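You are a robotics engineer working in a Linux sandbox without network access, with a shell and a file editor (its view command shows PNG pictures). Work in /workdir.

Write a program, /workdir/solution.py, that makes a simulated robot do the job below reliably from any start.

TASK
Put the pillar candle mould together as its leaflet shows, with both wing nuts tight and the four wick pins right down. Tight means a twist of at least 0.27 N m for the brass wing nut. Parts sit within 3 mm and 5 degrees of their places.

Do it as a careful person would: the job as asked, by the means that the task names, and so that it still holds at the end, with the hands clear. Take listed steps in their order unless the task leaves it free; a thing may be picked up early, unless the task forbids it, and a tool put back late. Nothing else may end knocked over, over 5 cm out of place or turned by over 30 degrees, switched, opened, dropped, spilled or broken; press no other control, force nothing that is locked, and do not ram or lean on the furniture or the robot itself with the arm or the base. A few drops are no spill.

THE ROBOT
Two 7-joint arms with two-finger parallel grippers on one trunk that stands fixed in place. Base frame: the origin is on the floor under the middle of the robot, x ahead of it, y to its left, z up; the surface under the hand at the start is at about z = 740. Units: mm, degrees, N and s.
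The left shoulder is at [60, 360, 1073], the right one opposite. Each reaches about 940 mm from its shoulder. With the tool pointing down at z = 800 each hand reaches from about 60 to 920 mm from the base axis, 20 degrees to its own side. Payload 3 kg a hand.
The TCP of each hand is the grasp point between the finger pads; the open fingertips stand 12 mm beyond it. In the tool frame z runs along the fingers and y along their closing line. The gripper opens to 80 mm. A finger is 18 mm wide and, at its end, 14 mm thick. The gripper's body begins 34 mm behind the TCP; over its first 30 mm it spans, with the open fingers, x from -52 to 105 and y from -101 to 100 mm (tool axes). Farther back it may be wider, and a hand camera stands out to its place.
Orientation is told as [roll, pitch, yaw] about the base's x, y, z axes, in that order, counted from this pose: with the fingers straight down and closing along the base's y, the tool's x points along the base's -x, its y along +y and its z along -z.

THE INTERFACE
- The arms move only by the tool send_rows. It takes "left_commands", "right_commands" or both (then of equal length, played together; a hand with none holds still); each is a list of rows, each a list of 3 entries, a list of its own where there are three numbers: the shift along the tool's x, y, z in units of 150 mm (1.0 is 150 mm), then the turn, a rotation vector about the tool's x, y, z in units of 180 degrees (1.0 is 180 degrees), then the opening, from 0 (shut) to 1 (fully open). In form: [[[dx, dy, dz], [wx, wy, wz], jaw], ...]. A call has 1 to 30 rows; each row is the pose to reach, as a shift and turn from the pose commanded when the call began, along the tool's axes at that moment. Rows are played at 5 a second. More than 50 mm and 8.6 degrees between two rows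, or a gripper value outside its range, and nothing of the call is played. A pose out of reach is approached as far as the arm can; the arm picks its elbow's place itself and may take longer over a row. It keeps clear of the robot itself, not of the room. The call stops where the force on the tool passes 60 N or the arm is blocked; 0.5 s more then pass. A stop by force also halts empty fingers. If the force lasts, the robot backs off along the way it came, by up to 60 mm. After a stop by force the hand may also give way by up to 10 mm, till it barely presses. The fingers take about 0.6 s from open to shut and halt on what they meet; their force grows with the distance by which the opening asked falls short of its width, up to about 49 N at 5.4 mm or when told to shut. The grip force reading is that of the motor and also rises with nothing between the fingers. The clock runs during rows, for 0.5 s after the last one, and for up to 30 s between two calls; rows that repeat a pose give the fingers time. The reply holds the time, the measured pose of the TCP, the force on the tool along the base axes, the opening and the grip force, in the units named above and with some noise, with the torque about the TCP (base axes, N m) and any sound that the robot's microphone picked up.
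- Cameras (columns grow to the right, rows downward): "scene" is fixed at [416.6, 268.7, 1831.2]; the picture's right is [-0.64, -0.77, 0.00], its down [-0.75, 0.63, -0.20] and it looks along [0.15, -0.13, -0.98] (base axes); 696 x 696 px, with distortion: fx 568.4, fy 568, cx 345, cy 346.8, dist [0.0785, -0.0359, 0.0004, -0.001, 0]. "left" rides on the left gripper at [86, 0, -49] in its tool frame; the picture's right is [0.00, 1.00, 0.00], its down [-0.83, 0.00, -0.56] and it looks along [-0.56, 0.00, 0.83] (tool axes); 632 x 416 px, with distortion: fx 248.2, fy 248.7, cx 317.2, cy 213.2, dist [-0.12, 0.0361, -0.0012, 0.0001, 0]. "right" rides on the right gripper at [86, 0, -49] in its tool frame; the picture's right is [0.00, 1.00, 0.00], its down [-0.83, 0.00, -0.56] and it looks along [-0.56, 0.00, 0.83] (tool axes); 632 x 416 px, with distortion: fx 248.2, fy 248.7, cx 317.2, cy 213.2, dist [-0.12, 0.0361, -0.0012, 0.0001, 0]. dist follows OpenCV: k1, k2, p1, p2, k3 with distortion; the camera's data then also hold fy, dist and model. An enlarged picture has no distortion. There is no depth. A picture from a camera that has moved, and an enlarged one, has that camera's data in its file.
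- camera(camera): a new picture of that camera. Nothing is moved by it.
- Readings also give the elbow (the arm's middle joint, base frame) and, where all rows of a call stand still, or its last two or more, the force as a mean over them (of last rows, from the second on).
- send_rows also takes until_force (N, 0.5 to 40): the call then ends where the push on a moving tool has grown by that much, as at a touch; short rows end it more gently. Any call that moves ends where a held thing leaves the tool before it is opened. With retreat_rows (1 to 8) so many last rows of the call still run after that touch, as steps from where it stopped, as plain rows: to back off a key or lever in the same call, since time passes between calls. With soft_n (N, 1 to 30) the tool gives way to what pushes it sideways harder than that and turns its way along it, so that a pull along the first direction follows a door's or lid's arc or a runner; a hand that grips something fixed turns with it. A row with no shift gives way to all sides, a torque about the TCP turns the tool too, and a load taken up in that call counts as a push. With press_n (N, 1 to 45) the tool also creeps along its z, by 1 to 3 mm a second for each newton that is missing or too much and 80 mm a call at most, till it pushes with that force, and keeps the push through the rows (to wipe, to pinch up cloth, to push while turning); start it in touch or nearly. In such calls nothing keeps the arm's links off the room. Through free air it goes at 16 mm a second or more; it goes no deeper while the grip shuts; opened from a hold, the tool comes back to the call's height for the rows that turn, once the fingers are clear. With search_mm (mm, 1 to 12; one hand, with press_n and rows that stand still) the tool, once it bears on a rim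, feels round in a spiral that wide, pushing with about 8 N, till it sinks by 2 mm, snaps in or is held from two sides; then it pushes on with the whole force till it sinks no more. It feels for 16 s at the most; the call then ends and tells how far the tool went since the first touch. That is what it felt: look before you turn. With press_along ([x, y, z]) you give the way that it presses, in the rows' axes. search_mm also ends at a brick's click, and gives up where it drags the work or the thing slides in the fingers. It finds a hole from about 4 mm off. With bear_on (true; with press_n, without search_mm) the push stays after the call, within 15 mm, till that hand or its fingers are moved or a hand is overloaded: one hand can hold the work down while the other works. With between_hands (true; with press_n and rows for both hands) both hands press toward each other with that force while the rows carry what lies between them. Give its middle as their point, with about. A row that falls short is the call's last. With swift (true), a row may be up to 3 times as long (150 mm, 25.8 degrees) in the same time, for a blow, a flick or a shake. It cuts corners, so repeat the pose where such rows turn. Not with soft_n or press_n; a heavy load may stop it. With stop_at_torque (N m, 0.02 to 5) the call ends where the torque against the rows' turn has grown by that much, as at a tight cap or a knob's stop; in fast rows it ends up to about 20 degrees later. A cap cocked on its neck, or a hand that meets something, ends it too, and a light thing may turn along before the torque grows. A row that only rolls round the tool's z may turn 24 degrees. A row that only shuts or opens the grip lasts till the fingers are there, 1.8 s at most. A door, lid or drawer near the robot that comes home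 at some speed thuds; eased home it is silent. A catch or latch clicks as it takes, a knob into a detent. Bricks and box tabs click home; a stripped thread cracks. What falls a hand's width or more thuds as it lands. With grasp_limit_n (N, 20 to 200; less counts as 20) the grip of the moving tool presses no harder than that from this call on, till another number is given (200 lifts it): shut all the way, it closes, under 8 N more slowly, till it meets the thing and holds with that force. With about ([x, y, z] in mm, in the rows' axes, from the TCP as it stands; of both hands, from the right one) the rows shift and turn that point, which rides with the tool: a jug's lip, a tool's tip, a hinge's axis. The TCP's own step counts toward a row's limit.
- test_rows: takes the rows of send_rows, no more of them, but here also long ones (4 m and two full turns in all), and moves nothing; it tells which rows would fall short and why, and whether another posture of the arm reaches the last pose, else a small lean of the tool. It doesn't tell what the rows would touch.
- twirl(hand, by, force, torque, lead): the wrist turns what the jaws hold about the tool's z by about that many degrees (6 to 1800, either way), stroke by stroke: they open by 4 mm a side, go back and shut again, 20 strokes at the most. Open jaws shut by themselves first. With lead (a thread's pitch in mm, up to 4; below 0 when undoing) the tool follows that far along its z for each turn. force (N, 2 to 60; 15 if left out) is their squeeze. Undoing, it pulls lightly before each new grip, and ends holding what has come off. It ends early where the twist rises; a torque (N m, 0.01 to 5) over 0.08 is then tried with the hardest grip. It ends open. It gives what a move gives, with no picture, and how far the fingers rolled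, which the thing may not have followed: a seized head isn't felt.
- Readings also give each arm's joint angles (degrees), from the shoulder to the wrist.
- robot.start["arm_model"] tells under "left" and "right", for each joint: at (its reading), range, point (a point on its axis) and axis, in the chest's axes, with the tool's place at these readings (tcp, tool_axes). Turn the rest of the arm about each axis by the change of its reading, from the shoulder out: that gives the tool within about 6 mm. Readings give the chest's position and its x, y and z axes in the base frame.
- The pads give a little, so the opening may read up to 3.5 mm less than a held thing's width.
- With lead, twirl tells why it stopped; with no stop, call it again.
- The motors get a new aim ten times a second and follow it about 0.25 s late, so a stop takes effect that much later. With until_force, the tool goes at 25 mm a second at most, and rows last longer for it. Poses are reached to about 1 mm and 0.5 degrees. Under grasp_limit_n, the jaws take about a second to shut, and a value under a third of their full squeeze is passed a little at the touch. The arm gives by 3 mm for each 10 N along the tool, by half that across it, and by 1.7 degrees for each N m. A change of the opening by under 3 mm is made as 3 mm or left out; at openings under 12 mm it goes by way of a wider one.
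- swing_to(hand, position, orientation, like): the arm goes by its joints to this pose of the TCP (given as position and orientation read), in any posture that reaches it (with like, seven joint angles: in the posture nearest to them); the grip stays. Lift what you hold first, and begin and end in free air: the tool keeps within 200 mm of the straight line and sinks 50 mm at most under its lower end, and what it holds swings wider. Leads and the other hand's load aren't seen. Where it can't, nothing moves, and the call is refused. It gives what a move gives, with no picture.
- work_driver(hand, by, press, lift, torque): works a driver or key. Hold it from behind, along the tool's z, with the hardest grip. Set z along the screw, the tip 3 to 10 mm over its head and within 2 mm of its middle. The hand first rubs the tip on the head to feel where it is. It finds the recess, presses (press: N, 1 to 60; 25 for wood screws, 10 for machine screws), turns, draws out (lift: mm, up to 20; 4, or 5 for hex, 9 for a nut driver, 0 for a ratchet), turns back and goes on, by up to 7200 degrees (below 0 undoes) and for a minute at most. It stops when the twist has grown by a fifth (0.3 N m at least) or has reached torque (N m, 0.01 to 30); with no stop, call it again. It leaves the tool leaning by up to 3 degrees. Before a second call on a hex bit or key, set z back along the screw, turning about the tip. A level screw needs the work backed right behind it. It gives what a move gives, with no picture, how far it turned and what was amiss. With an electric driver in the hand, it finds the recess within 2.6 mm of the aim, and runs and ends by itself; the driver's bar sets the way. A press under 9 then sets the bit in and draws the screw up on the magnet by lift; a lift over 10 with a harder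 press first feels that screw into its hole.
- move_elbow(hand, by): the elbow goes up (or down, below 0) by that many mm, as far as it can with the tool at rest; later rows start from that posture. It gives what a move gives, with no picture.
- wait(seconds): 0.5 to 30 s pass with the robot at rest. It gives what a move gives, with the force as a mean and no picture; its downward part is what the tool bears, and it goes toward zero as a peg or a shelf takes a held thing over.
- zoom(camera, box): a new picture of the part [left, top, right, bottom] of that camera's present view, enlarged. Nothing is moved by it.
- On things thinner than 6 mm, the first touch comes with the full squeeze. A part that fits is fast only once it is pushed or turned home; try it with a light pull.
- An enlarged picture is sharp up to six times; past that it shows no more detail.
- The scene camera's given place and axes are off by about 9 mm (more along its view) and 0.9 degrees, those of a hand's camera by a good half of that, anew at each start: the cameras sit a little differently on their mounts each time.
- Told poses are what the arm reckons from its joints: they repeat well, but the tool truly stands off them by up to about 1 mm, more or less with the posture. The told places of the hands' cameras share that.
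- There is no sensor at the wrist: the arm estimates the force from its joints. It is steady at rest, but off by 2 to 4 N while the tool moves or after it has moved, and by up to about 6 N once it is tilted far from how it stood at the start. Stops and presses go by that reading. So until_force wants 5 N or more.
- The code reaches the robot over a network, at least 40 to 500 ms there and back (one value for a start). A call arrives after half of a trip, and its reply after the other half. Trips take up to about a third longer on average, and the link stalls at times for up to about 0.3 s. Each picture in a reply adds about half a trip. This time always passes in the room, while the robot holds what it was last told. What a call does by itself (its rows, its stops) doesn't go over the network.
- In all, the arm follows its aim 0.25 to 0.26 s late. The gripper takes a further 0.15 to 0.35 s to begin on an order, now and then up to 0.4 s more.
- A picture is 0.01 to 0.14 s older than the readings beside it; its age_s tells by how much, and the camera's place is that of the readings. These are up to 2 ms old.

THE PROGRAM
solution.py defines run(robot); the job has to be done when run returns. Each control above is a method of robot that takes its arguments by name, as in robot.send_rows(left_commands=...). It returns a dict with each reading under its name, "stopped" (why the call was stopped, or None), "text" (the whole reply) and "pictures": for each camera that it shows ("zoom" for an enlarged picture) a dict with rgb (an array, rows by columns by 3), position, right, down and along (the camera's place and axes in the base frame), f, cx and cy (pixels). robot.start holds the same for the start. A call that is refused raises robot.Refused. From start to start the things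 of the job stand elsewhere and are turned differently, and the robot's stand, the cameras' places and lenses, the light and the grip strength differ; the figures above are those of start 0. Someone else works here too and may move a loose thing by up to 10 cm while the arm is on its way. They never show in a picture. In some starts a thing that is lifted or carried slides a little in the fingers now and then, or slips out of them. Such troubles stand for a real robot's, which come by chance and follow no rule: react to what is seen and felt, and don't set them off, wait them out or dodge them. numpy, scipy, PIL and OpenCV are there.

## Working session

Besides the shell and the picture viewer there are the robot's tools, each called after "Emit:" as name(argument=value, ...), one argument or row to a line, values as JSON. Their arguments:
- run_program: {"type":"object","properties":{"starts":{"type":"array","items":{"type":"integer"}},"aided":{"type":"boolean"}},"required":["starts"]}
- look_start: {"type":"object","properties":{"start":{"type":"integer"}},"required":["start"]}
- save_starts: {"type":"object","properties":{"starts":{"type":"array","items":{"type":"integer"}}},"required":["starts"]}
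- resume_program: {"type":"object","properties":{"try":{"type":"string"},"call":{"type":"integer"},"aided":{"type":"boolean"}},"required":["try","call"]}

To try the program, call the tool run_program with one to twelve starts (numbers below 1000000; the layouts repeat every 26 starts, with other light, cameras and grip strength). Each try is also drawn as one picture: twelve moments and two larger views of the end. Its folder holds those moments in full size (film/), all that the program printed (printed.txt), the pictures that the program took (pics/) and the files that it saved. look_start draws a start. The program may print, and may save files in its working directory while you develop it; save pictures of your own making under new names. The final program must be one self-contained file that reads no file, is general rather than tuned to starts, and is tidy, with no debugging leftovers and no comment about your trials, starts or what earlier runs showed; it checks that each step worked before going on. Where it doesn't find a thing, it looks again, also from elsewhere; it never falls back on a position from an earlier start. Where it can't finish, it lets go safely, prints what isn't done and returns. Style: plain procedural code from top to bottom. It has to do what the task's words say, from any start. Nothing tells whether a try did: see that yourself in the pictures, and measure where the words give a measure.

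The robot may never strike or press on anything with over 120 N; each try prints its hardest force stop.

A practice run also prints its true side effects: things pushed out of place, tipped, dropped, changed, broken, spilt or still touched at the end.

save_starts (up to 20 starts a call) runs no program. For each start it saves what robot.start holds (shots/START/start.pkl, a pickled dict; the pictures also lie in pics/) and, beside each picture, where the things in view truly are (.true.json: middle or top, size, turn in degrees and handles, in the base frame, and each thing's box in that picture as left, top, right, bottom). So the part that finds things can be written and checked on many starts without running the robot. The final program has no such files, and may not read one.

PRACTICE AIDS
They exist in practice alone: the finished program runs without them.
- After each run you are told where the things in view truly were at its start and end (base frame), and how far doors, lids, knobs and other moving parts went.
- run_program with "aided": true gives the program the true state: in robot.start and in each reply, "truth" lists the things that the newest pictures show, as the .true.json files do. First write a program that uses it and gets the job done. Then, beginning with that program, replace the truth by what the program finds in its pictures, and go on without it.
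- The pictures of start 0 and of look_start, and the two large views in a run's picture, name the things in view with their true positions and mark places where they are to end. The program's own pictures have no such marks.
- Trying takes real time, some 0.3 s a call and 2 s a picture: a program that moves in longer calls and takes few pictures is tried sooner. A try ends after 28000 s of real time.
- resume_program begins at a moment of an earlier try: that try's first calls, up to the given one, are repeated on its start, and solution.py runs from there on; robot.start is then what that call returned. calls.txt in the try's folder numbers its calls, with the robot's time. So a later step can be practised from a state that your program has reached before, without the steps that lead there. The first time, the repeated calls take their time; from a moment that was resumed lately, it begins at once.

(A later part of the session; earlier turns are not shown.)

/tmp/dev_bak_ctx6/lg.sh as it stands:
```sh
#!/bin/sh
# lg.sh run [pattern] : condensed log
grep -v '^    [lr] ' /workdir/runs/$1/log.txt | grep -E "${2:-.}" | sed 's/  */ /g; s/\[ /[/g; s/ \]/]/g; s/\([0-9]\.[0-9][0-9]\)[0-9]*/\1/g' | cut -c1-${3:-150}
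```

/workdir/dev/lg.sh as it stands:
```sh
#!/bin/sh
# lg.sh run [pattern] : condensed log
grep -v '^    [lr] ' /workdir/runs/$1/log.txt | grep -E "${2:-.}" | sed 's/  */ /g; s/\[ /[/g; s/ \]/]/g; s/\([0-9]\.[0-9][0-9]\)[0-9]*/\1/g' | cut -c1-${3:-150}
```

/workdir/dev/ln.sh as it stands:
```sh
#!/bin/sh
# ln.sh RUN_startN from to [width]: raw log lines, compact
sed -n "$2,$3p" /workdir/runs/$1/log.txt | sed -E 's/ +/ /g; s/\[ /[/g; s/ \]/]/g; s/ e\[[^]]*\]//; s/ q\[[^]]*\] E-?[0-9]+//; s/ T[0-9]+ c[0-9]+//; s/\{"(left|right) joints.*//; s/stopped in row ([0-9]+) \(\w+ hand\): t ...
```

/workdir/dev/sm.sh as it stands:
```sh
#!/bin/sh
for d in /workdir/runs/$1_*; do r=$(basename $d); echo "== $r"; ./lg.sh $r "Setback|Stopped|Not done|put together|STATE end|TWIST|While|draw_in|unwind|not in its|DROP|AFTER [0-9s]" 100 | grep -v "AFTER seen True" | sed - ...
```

Emit:
run_program(
  starts=[55,61,105,78,84,86,89,92,93,80,83,88],
)

```text
start 55: the program ran to its end; ended at 1337 s after 883 calls; force stops 1, the hardest at 60 N; side effects: none; picture: runs/057_start55/film.png
truly, at the start (base frame, mm): mould stand middle [685.0, 178.0, 787.0], turned -97.0 degrees; red tip plug middle [763.0, 380.0, 741.0], turned 102.0 degrees; mould tube middle [485.0, 147.0, 765.0], turned -155.0 degrees; blue pin guide middle [754.0, -84.0, 738.0], turned -154.0 degrees; wick pin middle [562.0, -181.0, 794.0], turned -94.0 degrees; red tip plug middle [468.0, 290.0, 741.0], turned 174.0 degrees; mould tube middle [660.0, 439.0, 765.0], turned -86.0 degrees; blue pin guide middle [482.0, 70.0, 738.0], turned -29.0 degrees; wick pin middle [604.0, -184.0, 794.0], turned -93.0 degrees; red tip plug middle [552.0, 358.0, 741.0], turned 141.0 degrees; mould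 tube middle [802.0, 445.0, 765.0], turned 3.0 degrees; blue pin guide middle [587.0, 110.0, 738.0], turned 22.0 degrees; wick pin middle [648.0, -185.0, 794.0], turned -94.0 degrees; red tip plug middle [784.0, 290.0, 741.0], turned -94.0 degrees; mould tube middle [923.0, 385.0, 765.0], turned 46.0 degrees; blue pin guide middle [493.0, 1.0, 738.0], turned 56.0 degrees
truly, at the end (base frame, mm): mould stand middle [684.0, 176.0, 787.0], turned -98.0 degrees; red tip plug middle [682.0, 150.0, 753.0], turned 92.0 degrees; mould tube middle [688.0, 203.0, 790.0], turned -156.0 degrees; blue pin guide middle [675.0, 95.0, 835.0], turned -103.0 degrees; wick pin middle [697.0, 257.0, 801.0], turned -82.0 degrees; red tip plug middle [689.0, 203.0, 753.0], turned 164.0 degrees; mould tube middle [695.0, 256.0, 790.0], turned -84.0 degrees; blue pin guide middle [696.0, 257.0, 835.0], turned -84.0 degrees; wick pin middle [689.0, 203.0, 801.0], turned -96.0 degrees; red tip plug middle [696.0, 256.0, 753.0], turned 21.0 degrees; mould tube middle [681.0, 150.0, 790.0], turned 1.0 degrees; blue pin guide middle [683.0, 150.0, 835.0], turned -38.0 degrees; wick pin middle [683.0, 150.0, 801.0], turned -96.0 degrees; red tip plug middle [673.0, 96.0, 753.0], turned 19.0 degrees; mould tube middle [673.0, 96.0, 790.0], turned -63.0 degrees; blue pin guide middle [689.0, 203.0, 835.0], turned 57.0 degrees

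start 61: the program ran to its end; ended at 1544 s after 903 calls; force stops 0; side effects: none; picture: runs/057_start61/film.png
truly, at the start (base frame, mm): mould stand middle [657.0, 150.0, 792.0], turned -98.0 degrees; red tip plug middle [454.0, 288.0, 746.0], turned -75.0 degrees; mould tube middle [487.0, 119.0, 770.0], turned 139.0 degrees; blue pin guide middle [556.0, -108.0, 742.0], turned -138.0 degrees; wick pin middle [698.0, -142.0, 799.0], turned -93.0 degrees; red tip plug middle [583.0, 453.0, 746.0], turned 42.0 degrees; mould tube middle [584.0, 377.0, 770.0], turned -70.0 degrees; blue pin guide middle [557.0, -14.0, 742.0], turned -95.0 degrees; wick pin middle [740.0, -144.0, 799.0], turned -93.0 degrees; red tip plug middle [433.0, 365.0, 746.0], turned -82.0 degrees; mould tube middle [671.0, 447.0, 770.0], turned -155.0 degrees; blue pin guide middle [783.0, -258.0, 742.0], turned 114.0 degrees; wick pin middle [784.0, -145.0, 799.0], turned -93.0 degrees; red tip plug middle [669.0, 363.0, 746.0], turned -169.0 degrees; mould tube middle [786.0, 336.0, 770.0], turned -82.0 degrees; blue pin guide middle [440.0, -188.0, 742.0], turned 96.0 degrees
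truly, at the end (base frame, mm): mould stand middle [657.0, 150.0, 792.0], turned -98.0 degrees; red tip plug middle [659.0, 178.0, 758.0], turned -82.0 degrees; mould tube middle [654.0, 123.0, 795.0], turned 138.0 degrees; blue pin guide middle [669.0, 231.0, 840.0], turned -73.0 degrees; wick pin middle [669.0, 231.0, 806.0], turned -77.0 degrees; red tip plug middle [645.0, 69.0, 758.0], turned 153.0 degrees; mould tube middle [668.0, 231.0, 795.0], turned -123.0 degrees; blue pin guide middle [653.0, 123.0, 840.0], turned -29.0 degrees; wick pin middle [660.0, 176.0, 806.0], turned -93.0 degrees; red tip plug middle [669.0, 231.0, 758.0], turned 175.0 degrees; mould tube middle [660.0, 177.0, 795.0], turned -154.0 degrees; blue pin guide middle [646.0, 70.0, 840.0], turned 172.0 degrees; wick pin middle [653.0, 123.0, 806.0], turned 132.0 degrees; red tip plug middle [654.0, 124.0, 758.0], turned 174.0 degrees; mould tube middle [645.0, 69.0, 795.0], turned -80.0 degrees; blue pin guide middle [661.0, 176.0, 840.0], turned 94.0 degrees

start 105: the program ran to its end; ended at 1746 s after 953 calls; force stops 0; side effects: none; picture: runs/057_start105/film.png
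truly, at the start (base frame, mm): mould stand middle [649.0, 65.0, 795.0], turned -94.0 degrees; red tip plug middle [519.0, 1.0, 749.0], turned -25.0 degrees; mould tube middle [551.0, 441.0, 773.0], turned 123.0 degrees; blue pin guide middle [519.0, -144.0, 746.0], turned 104.0 degrees; wick pin middle [595.0, -163.0, 802.0], turned -87.0 degrees; red tip plug middle [613.0, 299.0, 749.0], turned 154.0 degrees; mould tube middle [369.0, 282.0, 773.0], turned 12.0 degrees; blue pin guide middle [460.0, 221.0, 746.0], turned 20.0 degrees; wick pin middle [637.0, -161.0, 802.0], turned -87.0 degrees; red tip plug middle [452.0, 344.0, 749.0], turned -96.0 degrees; mould tube middle [737.0, 335.0, 773.0], turned 136.0 degrees; blue pin guide middle [856.0, -197.0, 746.0], turned 101.0 degrees; wick pin middle [681.0, -156.0, 802.0], turned -87.0 degrees; red tip plug middle [915.0, 386.0, 749.0], turned -30.0 degrees; mould tube middle [691.0, 415.0, 773.0], turned 8.0 degrees; blue pin guide middle [759.0, -238.0, 746.0], turned 29.0 degrees
truly, at the end (base frame, mm): mould stand middle [648.0, 65.0, 795.0], turned -95.0 degrees; red tip plug middle [655.0, 145.0, 761.0], turned -98.0 degrees; mould tube middle [652.0, 92.0, 798.0], turned 124.0 degrees; blue pin guide middle [650.0, 92.0, 844.0], turned 143.0 degrees; wick pin middle [650.0, 92.0, 809.0], turned -84.0 degrees; red tip plug middle [647.0, 38.0, 761.0], turned 150.0 degrees; mould tube middle [643.0, -17.0, 798.0], turned 67.0 degrees; blue pin guide middle [655.0, 146.0, 844.0], turned 85.0 degrees; wick pin middle [655.0, 146.0, 809.0], turned -84.0 degrees; red tip plug middle [651.0, 91.0, 761.0], turned -116.0 degrees; mould tube middle [647.0, 37.0, 798.0], turned 134.0 degrees; blue pin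 guide middle [642.0, -16.0, 844.0], turned 155.0 degrees; wick pin middle [646.0, 38.0, 809.0], turned -82.0 degrees; red tip plug middle [642.0, -16.0, 761.0], turned 76.0 degrees; mould tube middle [655.0, 146.0, 798.0], turned 9.0 degrees; blue pin guide middle [646.0, 38.0, 844.0], turned -118.0 degrees

start 78: the program ran to its end; ended at 2085 s after 1058 calls; force stops 0; side effects: none; picture: runs/057_start78/film.png
truly, at the start (base frame, mm): mould stand middle [670.0, 136.0, 796.0], turned -99.0 degrees; red tip plug middle [702.0, 510.0, 751.0], turned -131.0 degrees; mould tube middle [613.0, 506.0, 775.0], turned 60.0 degrees; blue pin guide middle [836.0, -110.0, 747.0], turned 60.0 degrees; wick pin middle [545.0, -138.0, 803.0], turned -65.0 degrees; red tip plug middle [764.0, 389.0, 751.0], turned 11.0 degrees; mould tube middle [509.0, 323.0, 775.0], turned 128.0 degrees; blue pin guide middle [551.0, 118.0, 747.0], turned 159.0 degrees; wick pin middle [583.0, -120.0, 803.0], turned -65.0 degrees; red tip plug middle [680.0, 358.0, 751.0], turned 70.0 degrees; mould tube middle [398.0, 386.0, 775.0], turned -179.0 degrees; blue pin guide middle [461.0, 66.0, 747.0], turned -54.0 degrees; wick pin middle [622.0, -100.0, 803.0], turned -65.0 degrees; red tip plug middle [842.0, 418.0, 751.0], turned -108.0 degrees; mould tube middle [907.0, 491.0, 775.0], turned 88.0 degrees; blue pin guide middle [586.0, 221.0, 747.0], turned 168.0 degrees
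truly, at the end (base frame, mm): mould stand middle [669.0, 136.0, 796.0], turned -100.0 degrees; red tip plug middle [666.0, 108.0, 762.0], turned -84.0 degrees; mould tube middle [684.0, 215.0, 800.0], turned -28.0 degrees; blue pin guide middle [656.0, 56.0, 845.0], turned 114.0 degrees; wick pin middle [656.0, 56.0, 811.0], turned -47.0 degrees; red tip plug middle [683.0, 216.0, 763.0], turned -14.0 degrees; mould tube middle [666.0, 108.0, 799.0], turned -53.0 degrees; blue pin guide middle [666.0, 110.0, 845.0], turned -168.0 degrees; wick pin middle [675.0, 163.0, 811.0], turned -59.0 degrees; red tip plug middle [675.0, 162.0, 763.0], turned 62.0 degrees; mould tube middle [675.0, 162.0, 799.0], turned 156.0 degrees; blue pin guide middle [675.0, 163.0, 845.0], turned -55.0 degrees; wick pin middle [666.0, 109.0, 811.0], turned -64.0 degrees; red tip plug middle [656.0, 55.0, 762.0], turned 128.0 degrees; mould tube middle [655.0, 55.0, 799.0], turned 7.0 degrees; blue pin guide middle [685.0, 216.0, 845.0], turned -120.0 degrees

start 84: the program ran to its end; ended at 1550 s after 995 calls; force stops 1, the hardest at 78 N; side effects: none; picture: runs/057_start84/film.png
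truly, at the start (base frame, mm): mould stand middle [615.0, 132.0, 788.0], turned -90.0 degrees; red tip plug middle [401.0, 61.0, 743.0], turned -107.0 degrees; mould tube middle [530.0, 408.0, 767.0], turned -115.0 degrees; blue pin guide middle [596.0, -133.0, 739.0], turned 17.0 degrees; wick pin middle [638.0, -249.0, 795.0], turned -76.0 degrees; red tip plug middle [873.0, 443.0, 743.0], turned -149.0 degrees; mould tube middle [684.0, 399.0, 767.0], turned -13.0 degrees; blue pin guide middle [524.0, -40.0, 739.0], turned 115.0 degrees; wick pin middle [678.0, -239.0, 795.0], turned -76.0 degrees; red tip plug middle [373.0, 266.0, 743.0], turned -47.0 degrees; mould tube middle [781.0, 246.0, 767.0], turned -35.0 degrees; blue pin guide middle [689.0, -81.0, 739.0], turned 78.0 degrees; wick pin middle [721.0, -226.0, 795.0], turned -76.0 degrees; red tip plug middle [783.0, 420.0, 743.0], turned -122.0 degrees; mould tube middle [478.0, 310.0, 767.0], turned -161.0 degrees; blue pin guide middle [897.0, -219.0, 739.0], turned -131.0 degrees
truly, at the end (base frame, mm): mould stand middle [615.0, 132.0, 788.0], turned -90.0 degrees; red tip plug middle [614.0, 214.0, 755.0], turned -163.0 degrees; mould tube middle [616.0, 51.0, 791.0], turned 73.0 degrees; blue pin guide middle [616.0, 105.0, 837.0], turned 27.0 degrees; wick pin middle [615.0, 213.0, 803.0], turned -52.0 degrees; red tip plug middle [615.0, 105.0, 754.0], turned -142.0 degrees; mould tube middle [615.0, 159.0, 791.0], turned -70.0 degrees; blue pin guide middle [615.0, 159.0, 837.0], turned 122.0 degrees; wick pin middle [616.0, 159.0, 803.0], turned -80.0 degrees; red tip plug middle [615.0, 51.0, 754.0], turned -5.0 degrees; mould tube middle [616.0, 105.0, 791.0], turned -65.0 degrees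; blue pin guide middle [616.0, 213.0, 837.0], turned 138.0 degrees; wick pin middle [616.0, 105.0, 803.0], turned -72.0 degrees; red tip plug middle [615.0, 159.0, 754.0], turned -147.0 degrees; mould tube middle [614.0, 214.0, 792.0], turned -125.0 degrees; blue pin guide middle [616.0, 52.0, 837.0], turned -64.0 degrees

start 86: the program ran to its end; ended at 1838 s after 962 calls; force stops 0; side effects: none; picture: runs/057_start86/film.png
truly, at the start (base frame, mm): mould stand middle [699.0, 133.0, 797.0], turned -95.0 degrees; red tip plug middle [602.0, 457.0, 751.0], turned 21.0 degrees; mould tube middle [545.0, 243.0, 775.0], turned -12.0 degrees; blue pin guide middle [525.0, 0.0, 748.0], turned 39.0 degrees; wick pin middle [694.0, -121.0, 804.0], turned -101.0 degrees; red tip plug middle [813.0, 479.0, 751.0], turned 4.0 degrees; mould tube middle [563.0, 382.0, 775.0], turned -179.0 degrees; blue pin guide middle [809.0, -44.0, 748.0], turned -62.0 degrees; wick pin middle [735.0, -129.0, 804.0], turned -101.0 degrees; red tip plug middle [755.0, 345.0, 751.0], turned 102.0 degrees; mould tube middle [688.0, 451.0, 775.0], turned -3.0 degrees; blue pin guide middle [595.0, -33.0, 748.0], turned -104.0 degrees; wick pin middle [778.0, -136.0, 804.0], turned -101.0 degrees; red tip plug middle [834.0, 349.0, 751.0], turned -93.0 degrees; mould tube middle [907.0, 450.0, 775.0], turned 54.0 degrees; blue pin guide middle [893.0, -173.0, 748.0], turned -58.0 degrees
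truly, at the end (base frame, mm): mould stand middle [699.0, 133.0, 797.0], turned -95.0 degrees; red tip plug middle [701.0, 160.0, 763.0], turned 52.0 degrees; mould tube middle [696.0, 105.0, 800.0], turned -15.0 degrees; blue pin guide middle [708.0, 214.0, 846.0], turned 91.0 degrees; wick pin middle [707.0, 214.0, 812.0], turned -59.0 degrees; red tip plug middle [691.0, 52.0, 763.0], turned 121.0 degrees; mould tube middle [707.0, 213.0, 800.0], turned -12.0 degrees; blue pin guide middle [698.0, 106.0, 846.0], turned -6.0 degrees; wick pin middle [702.0, 159.0, 811.0], turned -98.0 degrees; red tip plug middle [706.0, 214.0, 763.0], turned 24.0 degrees; mould tube middle [701.0, 159.0, 800.0], turned 11.0 degrees; blue pin guide middle [702.0, 159.0, 846.0], turned -54.0 degrees; wick pin middle [698.0, 106.0, 812.0], turned -101.0 degrees; red tip plug middle [696.0, 106.0, 763.0], turned -39.0 degrees; mould tube middle [691.0, 52.0, 800.0], turned 142.0 degrees; blue pin guide middle [693.0, 52.0, 846.0], turned 8.0 degrees

start 89: the program ran to its end; ended at 1396 s after 878 calls; force stops 0; side effects: none; picture: runs/057_start89/film.png
truly, at the start (base frame, mm): mould stand middle [690.0, 191.0, 791.0], turned -87.0 degrees; red tip plug middle [571.0, 230.0, 745.0], turned 149.0 degrees; mould tube middle [582.0, 429.0, 769.0], turned 40.0 degrees; blue pin guide middle [864.0, -30.0, 742.0], turned 110.0 degrees; wick pin middle [632.0, -77.0, 798.0], turned -80.0 degrees; red tip plug middle [412.0, 379.0, 745.0], turned 7.0 degrees; mould tube middle [805.0, 499.0, 769.0], turned 162.0 degrees; blue pin guide middle [746.0, 10.0, 742.0], turned 179.0 degrees; wick pin middle [673.0, -70.0, 798.0], turned -80.0 degrees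; red tip plug middle [579.0, 342.0, 745.0], turned -27.0 degrees; mould tube middle [605.0, 504.0, 769.0], turned 160.0 degrees; blue pin guide middle [553.0, -126.0, 742.0], turned 44.0 degrees; wick pin middle [716.0, -61.0, 798.0], turned -80.0 degrees; red tip plug middle [832.0, 412.0, 745.0], turned -116.0 degrees; mould tube middle [765.0, 342.0, 769.0], turned 175.0 degrees; blue pin guide middle [837.0, -133.0, 742.0], turned 164.0 degrees
truly, at the end (base frame, mm): mould stand middle [689.0, 191.0, 791.0], turned -87.0 degrees; red tip plug middle [686.0, 272.0, 757.0], turned 51.0 degrees; mould tube middle [691.0, 165.0, 794.0], turned 40.0 degrees; blue pin guide middle [695.0, 111.0, 840.0], turned 176.0 degrees; wick pin middle [692.0, 165.0, 805.0], turned -72.0 degrees; red tip plug middle [688.0, 219.0, 757.0], turned 44.0 degrees; mould tube middle [686.0, 273.0, 794.0], turned -134.0 degrees; blue pin guide middle [690.0, 218.0, 840.0], turned 178.0 degrees; wick pin middle [690.0, 218.0, 806.0], turned -59.0 degrees; red tip plug middle [691.0, 165.0, 757.0], turned -32.0 degrees; mould tube middle [689.0, 219.0, 794.0], turned 160.0 degrees; blue pin guide middle [687.0, 272.0, 840.0], turned -27.0 degrees; wick pin middle [687.0, 272.0, 806.0], turned -39.0 degrees; red tip plug middle [694.0, 111.0, 757.0], turned 80.0 degrees; mould tube middle [695.0, 111.0, 794.0], turned 179.0 degrees; blue pin guide middle [692.0, 165.0, 840.0], turned 108.0 degrees

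start 92: the program ran to its end; ended at 1552 s after 983 calls; force stops 0; side effects: none; picture: runs/057_start92/film.png
truly, at the start (base frame, mm): mould stand middle [672.0, 190.0, 788.0], turned -94.0 degrees; red tip plug middle [497.0, 286.0, 742.0], turned 43.0 degrees; mould tube middle [628.0, 424.0, 766.0], turned 104.0 degrees; blue pin guide middle [563.0, 93.0, 739.0], turned 162.0 degrees; wick pin middle [682.0, -93.0, 795.0], turned -105.0 degrees; red tip plug middle [507.0, 391.0, 742.0], turned -120.0 degrees; mould tube middle [793.0, 380.0, 766.0], turned -137.0 degrees; blue pin guide middle [479.0, 127.0, 739.0], turned 19.0 degrees; wick pin middle [722.0, -104.0, 795.0], turned -105.0 degrees; red tip plug middle [750.0, 478.0, 742.0], turned -14.0 degrees; mould tube middle [951.0, 448.0, 766.0], turned -178.0 degrees; blue pin guide middle [669.0, -21.0, 739.0], turned -135.0 degrees; wick pin middle [765.0, -114.0, 795.0], turned -105.0 degrees; red tip plug middle [828.0, 458.0, 742.0], turned 112.0 degrees; mould tube middle [436.0, 382.0, 766.0], turned 92.0 degrees; blue pin guide middle [564.0, -145.0, 739.0], turned 122.0 degrees
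truly, at the end (base frame, mm): mould stand middle [671.0, 192.0, 788.0], turned -94.0 degrees; red tip plug middle [677.0, 272.0, 754.0], turned -57.0 degrees; mould tube middle [672.0, 219.0, 791.0], turned 62.0 degrees; blue pin guide middle [670.0, 164.0, 837.0], turned 121.0 degrees; wick pin middle [678.0, 272.0, 803.0], turned -63.0 degrees; red tip plug middle [666.0, 110.0, 754.0], turned -16.0 degrees; mould tube middle [677.0, 272.0, 791.0], turned -101.0 degrees; blue pin guide middle [678.0, 273.0, 837.0], turned 84.0 degrees; wick pin middle [674.0, 218.0, 803.0], turned -105.0 degrees; red tip plug middle [669.0, 165.0, 754.0], turned -48.0 degrees; mould tube middle [667.0, 111.0, 791.0], turned 8.0 degrees; blue pin guide middle [667.0, 111.0, 837.0], turned -142.0 degrees; wick pin middle [670.0, 164.0, 803.0], turned -104.0 degrees; red tip plug middle [673.0, 219.0, 754.0], turned 109.0 degrees; mould tube middle [670.0, 165.0, 791.0], turned 15.0 degrees; blue pin guide middle [674.0, 218.0, 837.0], turned 124.0 degrees

start 93: the program ran to its end; ended at 1734 s after 1059 calls; force stops 0; side effects: none; picture: runs/057_start93/film.png
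truly, at the start (base frame, mm): mould stand middle [640.0, 146.0, 806.0], turned -92.0 degrees; red tip plug middle [401.0, 309.0, 760.0], turned 0.0 degrees; mould tube middle [487.0, 266.0, 784.0], turned 120.0 degrees; blue pin guide middle [889.0, -137.0, 756.0], turned -84.0 degrees; wick pin middle [681.0, -147.0, 813.0], turned -86.0 degrees; red tip plug middle [608.0, 347.0, 760.0], turned 141.0 degrees; mould tube middle [615.0, 428.0, 784.0], turned -35.0 degrees; blue pin guide middle [419.0, 206.0, 756.0], turned -77.0 degrees; wick pin middle [723.0, -145.0, 813.0], turned -86.0 degrees; red tip plug middle [941.0, 421.0, 760.0], turned -152.0 degrees; mould tube middle [714.0, 443.0, 784.0], turned -99.0 degrees; blue pin guide middle [489.0, 40.0, 756.0], turned -152.0 degrees; wick pin middle [767.0, -140.0, 813.0], turned -86.0 degrees; red tip plug middle [706.0, 352.0, 760.0], turned 45.0 degrees; mould tube middle [814.0, 417.0, 784.0], turned -87.0 degrees; blue pin guide middle [590.0, -157.0, 756.0], turned -10.0 degrees
truly, at the end (base frame, mm): mould stand middle [639.0, 146.0, 806.0], turned -92.0 degrees; red tip plug middle [642.0, 227.0, 772.0], turned 52.0 degrees; mould tube middle [642.0, 226.0, 809.0], turned -142.0 degrees; blue pin guide middle [636.0, 64.0, 854.0], turned -152.0 degrees; wick pin middle [642.0, 227.0, 820.0], turned -65.0 degrees; red tip plug middle [640.0, 173.0, 772.0], turned 128.0 degrees; mould tube middle [640.0, 173.0, 809.0], turned 26.0 degrees; blue pin guide middle [643.0, 227.0, 854.0], turned -16.0 degrees; wick pin middle [640.0, 172.0, 820.0], turned -85.0 degrees; red tip plug middle [637.0, 64.0, 772.0], turned 112.0 degrees; mould tube middle [637.0, 65.0, 809.0], turned -89.0 degrees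; blue pin guide middle [640.0, 172.0, 854.0], turned -153.0 degrees; wick pin middle [639.0, 118.0, 820.0], turned -75.0 degrees; red tip plug middle [638.0, 118.0, 772.0], turned 25.0 degrees; mould tube middle [639.0, 119.0, 809.0], turned -83.0 degrees; blue pin guide middle [638.0, 118.0, 854.0], turned 13.0 degrees

start 80: the program ran to its end; ended at 1750 s after 1003 calls; force stops 0; side effects: none; picture: runs/057_start80/film.png
truly, at the start (base frame, mm): mould stand middle [640.0, 181.0, 787.0], turned -88.0 degrees; red tip plug middle [373.0, 462.0, 741.0], turned 76.0 degrees; mould tube middle [609.0, 387.0, 765.0], turned -72.0 degrees; blue pin guide middle [630.0, -53.0, 737.0], turned 120.0 degrees; wick pin middle [745.0, -162.0, 794.0], turned -60.0 degrees; red tip plug middle [443.0, 203.0, 741.0], turned -95.0 degrees; mould tube middle [518.0, 392.0, 765.0], turned -166.0 degrees; blue pin guide middle [486.0, -124.0, 737.0], turned 105.0 degrees; wick pin middle [782.0, -141.0, 794.0], turned -60.0 degrees; red tip plug middle [366.0, 233.0, 741.0], turned 142.0 degrees; mould tube middle [697.0, 381.0, 765.0], turned 75.0 degrees; blue pin guide middle [565.0, 64.0, 737.0], turned 72.0 degrees; wick pin middle [819.0, -117.0, 794.0], turned -60.0 degrees; red tip plug middle [741.0, 490.0, 741.0], turned -40.0 degrees; mould tube middle [814.0, 449.0, 765.0], turned 0.0 degrees; blue pin guide middle [768.0, -10.0, 737.0], turned -173.0 degrees
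truly, at the end (base frame, mm): mould stand middle [639.0, 181.0, 787.0], turned -88.0 degrees; red tip plug middle [641.0, 100.0, 753.0], turned 77.0 degrees; mould tube middle [642.0, 99.0, 790.0], turned -93.0 degrees; blue pin guide middle [638.0, 207.0, 835.0], turned 122.0 degrees; wick pin middle [636.0, 262.0, 801.0], turned -12.0 degrees; red tip plug middle [638.0, 208.0, 753.0], turned -70.0 degrees; mould tube middle [641.0, 152.0, 790.0], turned -163.0 degrees; blue pin guide middle [636.0, 262.0, 835.0], turned -173.0 degrees; wick pin middle [638.0, 207.0, 801.0], turned -41.0 degrees; red tip plug middle [636.0, 262.0, 753.0], turned -2.0 degrees; mould tube middle [636.0, 262.0, 790.0], turned 167.0 degrees; blue pin guide middle [641.0, 100.0, 835.0], turned 133.0 degrees; wick pin middle [640.0, 153.0, 801.0], turned -147.0 degrees; red tip plug middle [641.0, 153.0, 753.0], turned -77.0 degrees; mould tube middle [638.0, 207.0, 790.0], turned -31.0 degrees; blue pin guide middle [640.0, 153.0, 835.0], turned 122.0 degrees

start 83: the program ran to its end; ended at 1518 s after 899 calls; force stops 0; side effects: none; picture: runs/057_start83/film.png
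truly, at the start (base frame, mm): mould stand middle [609.0, 252.0, 804.0], turned -88.0 degrees; red tip plug middle [395.0, 388.0, 758.0], turned -100.0 degrees; mould tube middle [492.0, 329.0, 782.0], turned 159.0 degrees; blue pin guide middle [332.0, 117.0, 755.0], turned 29.0 degrees; wick pin middle [546.0, -49.0, 811.0], turned -88.0 degrees; red tip plug middle [486.0, 428.0, 758.0], turned -113.0 degrees; mould tube middle [410.0, 582.0, 782.0], turned -115.0 degrees; blue pin guide middle [827.0, 6.0, 755.0], turned -100.0 degrees; wick pin middle [588.0, -48.0, 811.0], turned -88.0 degrees; red tip plug middle [725.0, 510.0, 758.0], turned -2.0 degrees; mould tube middle [816.0, 558.0, 782.0], turned 137.0 degrees; blue pin guide middle [601.0, 65.0, 755.0], turned 11.0 degrees; wick pin middle [632.0, -45.0, 811.0], turned -88.0 degrees; red tip plug middle [621.0, 563.0, 758.0], turned -85.0 degrees; mould tube middle [694.0, 605.0, 782.0], turned 45.0 degrees; blue pin guide middle [507.0, 122.0, 755.0], turned 79.0 degrees
truly, at the end (base frame, mm): mould stand middle [608.0, 253.0, 804.0], turned -88.0 degrees; red tip plug middle [609.0, 226.0, 770.0], turned -106.0 degrees; mould tube middle [610.0, 226.0, 807.0], turned -165.0 degrees; blue pin guide middle [607.0, 334.0, 853.0], turned 92.0 degrees; wick pin middle [610.0, 226.0, 818.0], turned -84.0 degrees; red tip plug middle [605.0, 335.0, 770.0], turned -106.0 degrees; mould tube middle [609.0, 281.0, 807.0], turned -119.0 degrees; blue pin guide middle [612.0, 172.0, 853.0], turned -18.0 degrees; wick pin middle [612.0, 172.0, 818.0], turned -63.0 degrees; red tip plug middle [611.0, 171.0, 770.0], turned 104.0 degrees; mould tube middle [611.0, 171.0, 807.0], turned 89.0 degrees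; blue pin guide middle [611.0, 226.0, 853.0], turned 9.0 degrees; wick pin middle [609.0, 280.0, 818.0], turned -84.0 degrees; red tip plug middle [608.0, 280.0, 770.0], turned -132.0 degrees; mould tube middle [605.0, 335.0, 807.0], turned 25.0 degrees; blue pin guide middle [608.0, 280.0, 853.0], turned 94.0 degrees

start 88: the program ran to its end; ended at 1429 s after 644 calls; force stops 0; side effects: none; picture: runs/057_start88/film.png
truly, at the start (base frame, mm): mould stand middle [667.0, 142.0, 803.0], turned -90.0 degrees; red tip plug middle [549.0, 311.0, 758.0], turned -131.0 degrees; mould tube middle [705.0, 446.0, 782.0], turned 160.0 degrees; blue pin guide middle [735.0, -87.0, 754.0], turned 2.0 degrees; wick pin middle [536.0, -147.0, 811.0], turned -79.0 degrees; red tip plug middle [578.0, 412.0, 758.0], turned 27.0 degrees; mould tube middle [435.0, 301.0, 782.0], turned -25.0 degrees; blue pin guide middle [603.0, -244.0, 754.0], turned 172.0 degrees; wick pin middle [577.0, -138.0, 811.0], turned -79.0 degrees; red tip plug middle [497.0, 125.0, 758.0], turned 90.0 degrees; mould tube middle [771.0, 304.0, 782.0], turned 103.0 degrees; blue pin guide middle [852.0, -180.0, 754.0], turned -167.0 degrees; wick pin middle [620.0, -128.0, 811.0], turned -79.0 degrees; red tip plug middle [934.0, 414.0, 758.0], turned 86.0 degrees; mould tube middle [784.0, 395.0, 782.0], turned 54.0 degrees; blue pin guide middle [807.0, -82.0, 754.0], turned 6.0 degrees
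truly, at the end (base frame, mm): mould stand middle [667.0, 142.0, 803.0], turned -90.0 degrees; red tip plug middle [667.0, 115.0, 770.0], turned -121.0 degrees; mould tube middle [667.0, 223.0, 807.0], turned 131.0 degrees; blue pin guide middle [460.0, 321.0, 754.0], turned 161.0 degrees; wick pin middle [536.0, -147.0, 811.0], turned -79.0 degrees; red tip plug middle [667.0, 223.0, 770.0], turned -60.0 degrees; mould tube middle [668.0, 170.0, 807.0], turned -24.0 degrees; blue pin guide middle [603.0, -244.0, 754.0], turned 172.0 degrees; wick pin middle [577.0, -138.0, 811.0], turned -79.0 degrees; red tip plug middle [667.0, 170.0, 770.0], turned 78.0 degrees; mould tube middle [666.0, 61.0, 807.0], turned 113.0 degrees; blue pin guide middle [852.0, -180.0, 754.0], turned -167.0 degrees; wick pin middle [620.0, -128.0, 811.0], turned -79.0 degrees; red tip plug middle [666.0, 60.0, 770.0], turned 106.0 degrees; mould tube middle [668.0, 115.0, 807.0], turned 54.0 degrees; blue pin guide middle [807.0, -82.0, 754.0], turned 6.0 degrees
```

```bash
cd /workdir/dev; ./sm.sh 057 60; grep -l "leant on\|passed its" ../runs/057_*/log.txt; grep -n "leant on\|passed its" ../runs/057_*/log.txt | cut -c1-40
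```

```text
== 057_start105
T1.15@93;T1.21@-84;T0.74@95;T1.07@-86;!guide is not seen in its place;A guide is not in its place.;draw guide 650 36;!row 1 steps farther than a row can; nothing moved;The mould is put together.;end t1745.8; T2660 c
== 057_start55
!grip on the nut failed;T0.76@26;T0.97@-102;T0.90@26;T0.95@-103;!row 1 steps farther than a row can; nothing moved;The mould is put together.;end t1336.9; T2109 c
== 057_start61
T0.86@6;T1.19@-129;T0.77@6;T0.84@46;!pin is not where it was;!row 1 steps farther than a row can; nothing moved;The mould is put together.;end t1544.4; T2538 c
== 057_start78
!stopped in row 4 (left hand): the held thing left the tool; the;!stopped in row 5 (left hand): the held thing left the tool; the;!fingers do not get down to the tube;T1.59@-30;T1.46@-72;T0.82@148;T0.79@-75;!row 1 steps farther than a row can; nothing moved;The mould is put together.;end t2085.1; T2879 c
== 057_start80
!tube is not where it was;unwind left;T0.80@91;T0.01@-130;T1.71@-144;T1.26@93;T1.69@35;!guide for the pin is not in its place;!row 1 steps farther than a row can; nothing moved;The mould is put together.;end t1750.4; T2794 c
== 057_start83
T0.88@79;T1.77@-87;T0.87@78;T0.70@-89;unwind left;!row 1 steps farther than a row can; nothing moved;The mould is put together.;end t1517.7; T2647 c
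== 057_start84
!force l;!stopped in row 5 (left hand): the held thing left the tool; the;T1.02@55;T0.81@-72;T1.04@54;T0.91@-75;!row 1 steps farther than a row can; nothing moved;The mould is put together.;end t1550.2; T2555 c
== 057_start86
!grip on the nut failed;T1.14@71;T1.40@-108;T1.82@73;T0.55@-108;draw guide 893 -171;!row 1 steps farther than a row can; nothing moved;The mould is put together.;end t1837.6; T2855 c
== 057_start88
draw plug 933 413;draw plug 896 377;!stopped in row 8 (left hand): the held thing left the tool; the;!stopped in row 5 (left hand): the held thing left the tool; the;7 !there is no room to grip the plate;Not done: plate, nut, nut, guide, guide, guide, guide, pin, pin, pin, pin, tightening the nuts;end t1428.4; T1281 c
== 057_start89
T0.83@99;T1.05@-124;T0.80@98;T0.59@53;draw guide 864 -30;!row 1 steps farther than a row can; nothing moved;The mould is put together.;end t1396.0; T2674 c
== 057_start92
!stopped in row 5 (left hand): the held thing left the tool; the;!stopped in row 4 (left hand): the held thing left the tool; the;!stopped in row 5 (left hand): the held thing left the tool; the;T0.84@103;T0.36@-120;T0.63@-120;T0.75@100;T0.73@56;!row 1 steps farther than a row can; nothing moved;The mould is put together.;end t1551.9; T2438 c
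== 057_start93
draw plug 934 418;draw plug 940 420;T1.06@80;T1.08@-72;T0.91@77;T0.88@-75;draw guide 888 -137;draw guide 891 -138;!guide did not stay where it was put;!guide for the pin is not in its place;!row 1 steps farther than a row can; nothing moved;The mould is put together.;end t1733.6; T2986 c
../runs/057_start55/log.txt
../runs/057_start84/log.txt
../runs/057_start55/log.txt:274:    l 3r
../runs/057_start84/log.txt:116:    l 2r
../runs/057_start84/log.txt:117:Setback:
```

```bash
cd /workdir/dev; n=$(grep -n "=== plate" ../runs/057_start88/log.txt | head -1 | cut -d: -f1); ./ln.sh 057_start88 $n $((n+330)) 150 | grep -v "^ [lr] [0-9]*r .* t[0-9.]* $" | head -90
```

```text
=== plate 0.0 t718.6 T597
pick plate@[805. 113. 759.7] namespace(hand='left', position=array([8
 fit plate v81 q0.95 n237 d[-0.64 -0.52 0.29] r[-0.01 -0.03 -0.47]
 l 10r p[804.4 112.6 773.4] a[-0.6 0.1 0.] F[-1.1 1.8 4.1] Tz0.21 o40.9 g0.1 t729.4 {'uf': 10} 
 l 3r p[804.4 112.6 773.6] a[-0.6 0.1 0.] F[-0.9 1.6 4.] Tz0.2 o27.4 g63.1 t731.1 {'grasp_limit_n': 200} 
insert plate@[804.36 112.48 759.99] 0.0 -0.16
 l 5r p[666.7 141.9 895.7] a[-0.2 -0.2 -0.2] F[-1.4 2.2 1.1] Tz-0.01 o0.0 g36.0 t734.8 !5 held thing left the tool; the commanded p 
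Setback: the arm stopped on its way: !5 held thing left the tool; the commanded pose is now the measured one
clear_hand left
clear_hand right
look_at_mould 
 fit stand v82 q1.00 n152 d[0.12 -0.19 -0.02] r[-0. -0. 0.05]
 fit stand v82 q1.00 n152 d[-0. -0.01 -0.02] r[-0. -0. -0.]
audit_loose_parts 
search plate@[666.99 141.87 882.19]
examine plate@[666.99 141.87 882.19] [666.98 141.85 777.19]
 recognise plate v[89, 90] at [666.98 141.85 777.19]
EXAMINE plate 0.69 [681.93 136.37 769.04] 3.75
audit_mould [namespace(hand='left', lens={'position'
STATE plate t788.0
=== plate 0.0 t788.0 T659
pick guide@[734.85 -88.2 747.7] namespace(hand='left', position=array([7
 fit guide v91 q0.91 n156 d[0.16 1.15 -0.17] r[-0. 0. 0.51]
 l 10r p[734.9 -87.1 767.] a[-88.8 -20.1 0.1] F[-1.1 1.7 2.5] Tz0.18 o50.1 g0.0 t829.3 {'uf': 10} 
 l 3r p[734.9 -87.1 767.1] a[-88.8 -20.1 0.1] F[-1.1 1.6 2.5] Tz0.17 o36.7 g63.0 t830.9 {'grasp_limit_n': 200} 
set_down guide@[735.02 -87.05 747.53]
 fit guide v92 q0.75 n99 d[0.52 0.31 -0.76] r[0.07 0.1 -0.06]
 l 6r p[500.6 259.5 766.9] a[-57.7 -20.4 0.] F[-1.1 0.1 3.5] Tz0.15 o36.7 g63.2 t845.1 {'uf': 8} 
Setback: there is no room to grip the plate
clear_hand left
clear_hand right
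look_at_mould 
 fit stand v93 q0.83 n105 d[-0.53 0.03 0.01] r[0. 0. -0.04]
 fit stand v93 q0.84 n108 d[0. 0.1 0.01] r[0. 0. -0.01]
audit_loose_parts 
audit_mould [namespace(hand='left', lens={'position'
STATE plate t922.9
=== plate 0.0 t922.9 T779
pick guide@[500.34 260.04 747.7] namespace(hand='left', position=array([5
 fit guide v100 q0.94 n170 d[0.51 -0.94 -0.14] r[-0.01 -0. -1.76]
 l 5r p[501.1 258.9 766.5] a[-7.9 0. -0.1] F[0. -0.6 3.4] Tz0.05 o50.7 g0.0 t947.0 {'uf': 10} 
 l 3r p[501.1 258.9 766.5] a[-7.9 0. -0.1] F[-0.1 -0.5 3.4] Tz0.06 o35.8 g62.5 t949.0 {'grasp_limit_n': 200} 
set_down guide@[500.85 259.1 747.56]
 fit guide v101 q0.93 n122 d[0.3 0.11 -0.23] r[0.04 0.22 -0.01]
 l 6r p[460.9 200.2 766.8] a[23.6 -0. 0.1] F[-1.9 1.3 4.8] Tz0.18 o35.8 g63.0 t954.8 {'uf': 8} 
Setback: there is no room to grip the plate
clear_hand left
clear_hand right
look_at_mould 
 fit stand v102 q0.88 n109 d[0.02 0.34 0.02] r[0. 0. -0.04]
 fit stand v102 q0.85 n106 d[-0. -0.71 0.01] r[0. 0. 0.01]
audit_loose_parts 
audit_mould [namespace(hand='left', lens={'position'
STATE plate t1028.0
=== plate 0.0 t1028.0 T881
pick guide@[460.36 199.89 747.7] namespace(hand='left', position=array([4
 fit guide v109 q0.93 n164 d[0.12 -0.05 -0.11] r[0. 0.01 1.84]
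 l 5r p[460.6 199.9 766.5] a[-166.9 0. 0.] F[-1.5 1.5 2.2] Tz0.14 o50.7 g0.1 t1055.6 {'uf': 10} 
 l 3r p[460.6 199.9 766.7] a[-166.9 0. 0.] F[-1.5 1.4 2.2] Tz0.14 o36.7 g63.4 t1057.3 {'grasp_limit_n': 200} 
set_down guide@[460.48 199.84 747.59]
 fit guide v110 q0.87 n120 d[0.37 0.05 -0.36] r[0.06 0.34 -0.]
 l 6r p[460.3 199.8 766.6] a[-66.6 0.1 -0.1] F[-1.4 1.3 4.8] Tz0.13 o36.7 g62.8 t1065.2 {'uf': 8} 
Setback: there is no room to grip the plate
clear_hand left
clear_hand right
look_at_mould 
 fit stand v111 q0.88 n111 d[-0.12 0.49 0.01] r[-0. 0. -0.]
 fit stand v111 q0.87 n108 d[-0.01 -0.02 0.01] r[-0. 0. 0.]
audit_loose_parts 
audit_mould [namespace(hand='left', lens={'position'
STATE plate t1140.0
=== plate 0.0 t1140.0 T988
pick guide@[460.34 200.03 747.7] namespace(hand='left', position=array([4
 fit guide v118 q0.92 n167 d[-0.02 -0.26 -0.12] r[-0.01 -0. 2.46]
 l 5r p[460.3 199.7 766.9] a[13.1 -0.1 -0.1] F[0.7 2. 1.3] Tz0.12 o50.7 g0.2 t1162.8 {'uf': 10} 
 l 3r p[460.2 199.7 766.9] a[13.1 -0.1 -0.1] F[0.7 2. 1.4] Tz0.12 o36.1 g63.4 t1165.0 {'grasp_limit_n': 200} 
set_down guide@[460.31 199.76 747.58]
 fit guide v119 q0.91 n121 d[0.08 -0.18 -0.1] r[-0.02 0.25 0.01]
 l 6r p[460. 320.3 767.] a[9.5 0.1 0.] F[-2.2 1.6 6.3] Tz0.03 o36.1 g62.8 t1170.9 {'uf': 8} 
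Setback: there is no room to grip the plate
clear_hand left
clear_hand right
look_at_mould 
 fit stand v120 q0.88 n107 d[-0.06 -0.09 0.01] r[-0. 0. 0.02]
 fit stand v120 q0.88 n105 d[-0.01 0.05 0.01] r[-0. 0. -0.01]
audit_loose_parts 
audit_mould [namespace(hand='left', lens={'position'
STATE plate t1245.9
=== plate 0.0 t1245.9 T1087
Setback: there is no room to grip the plate
```

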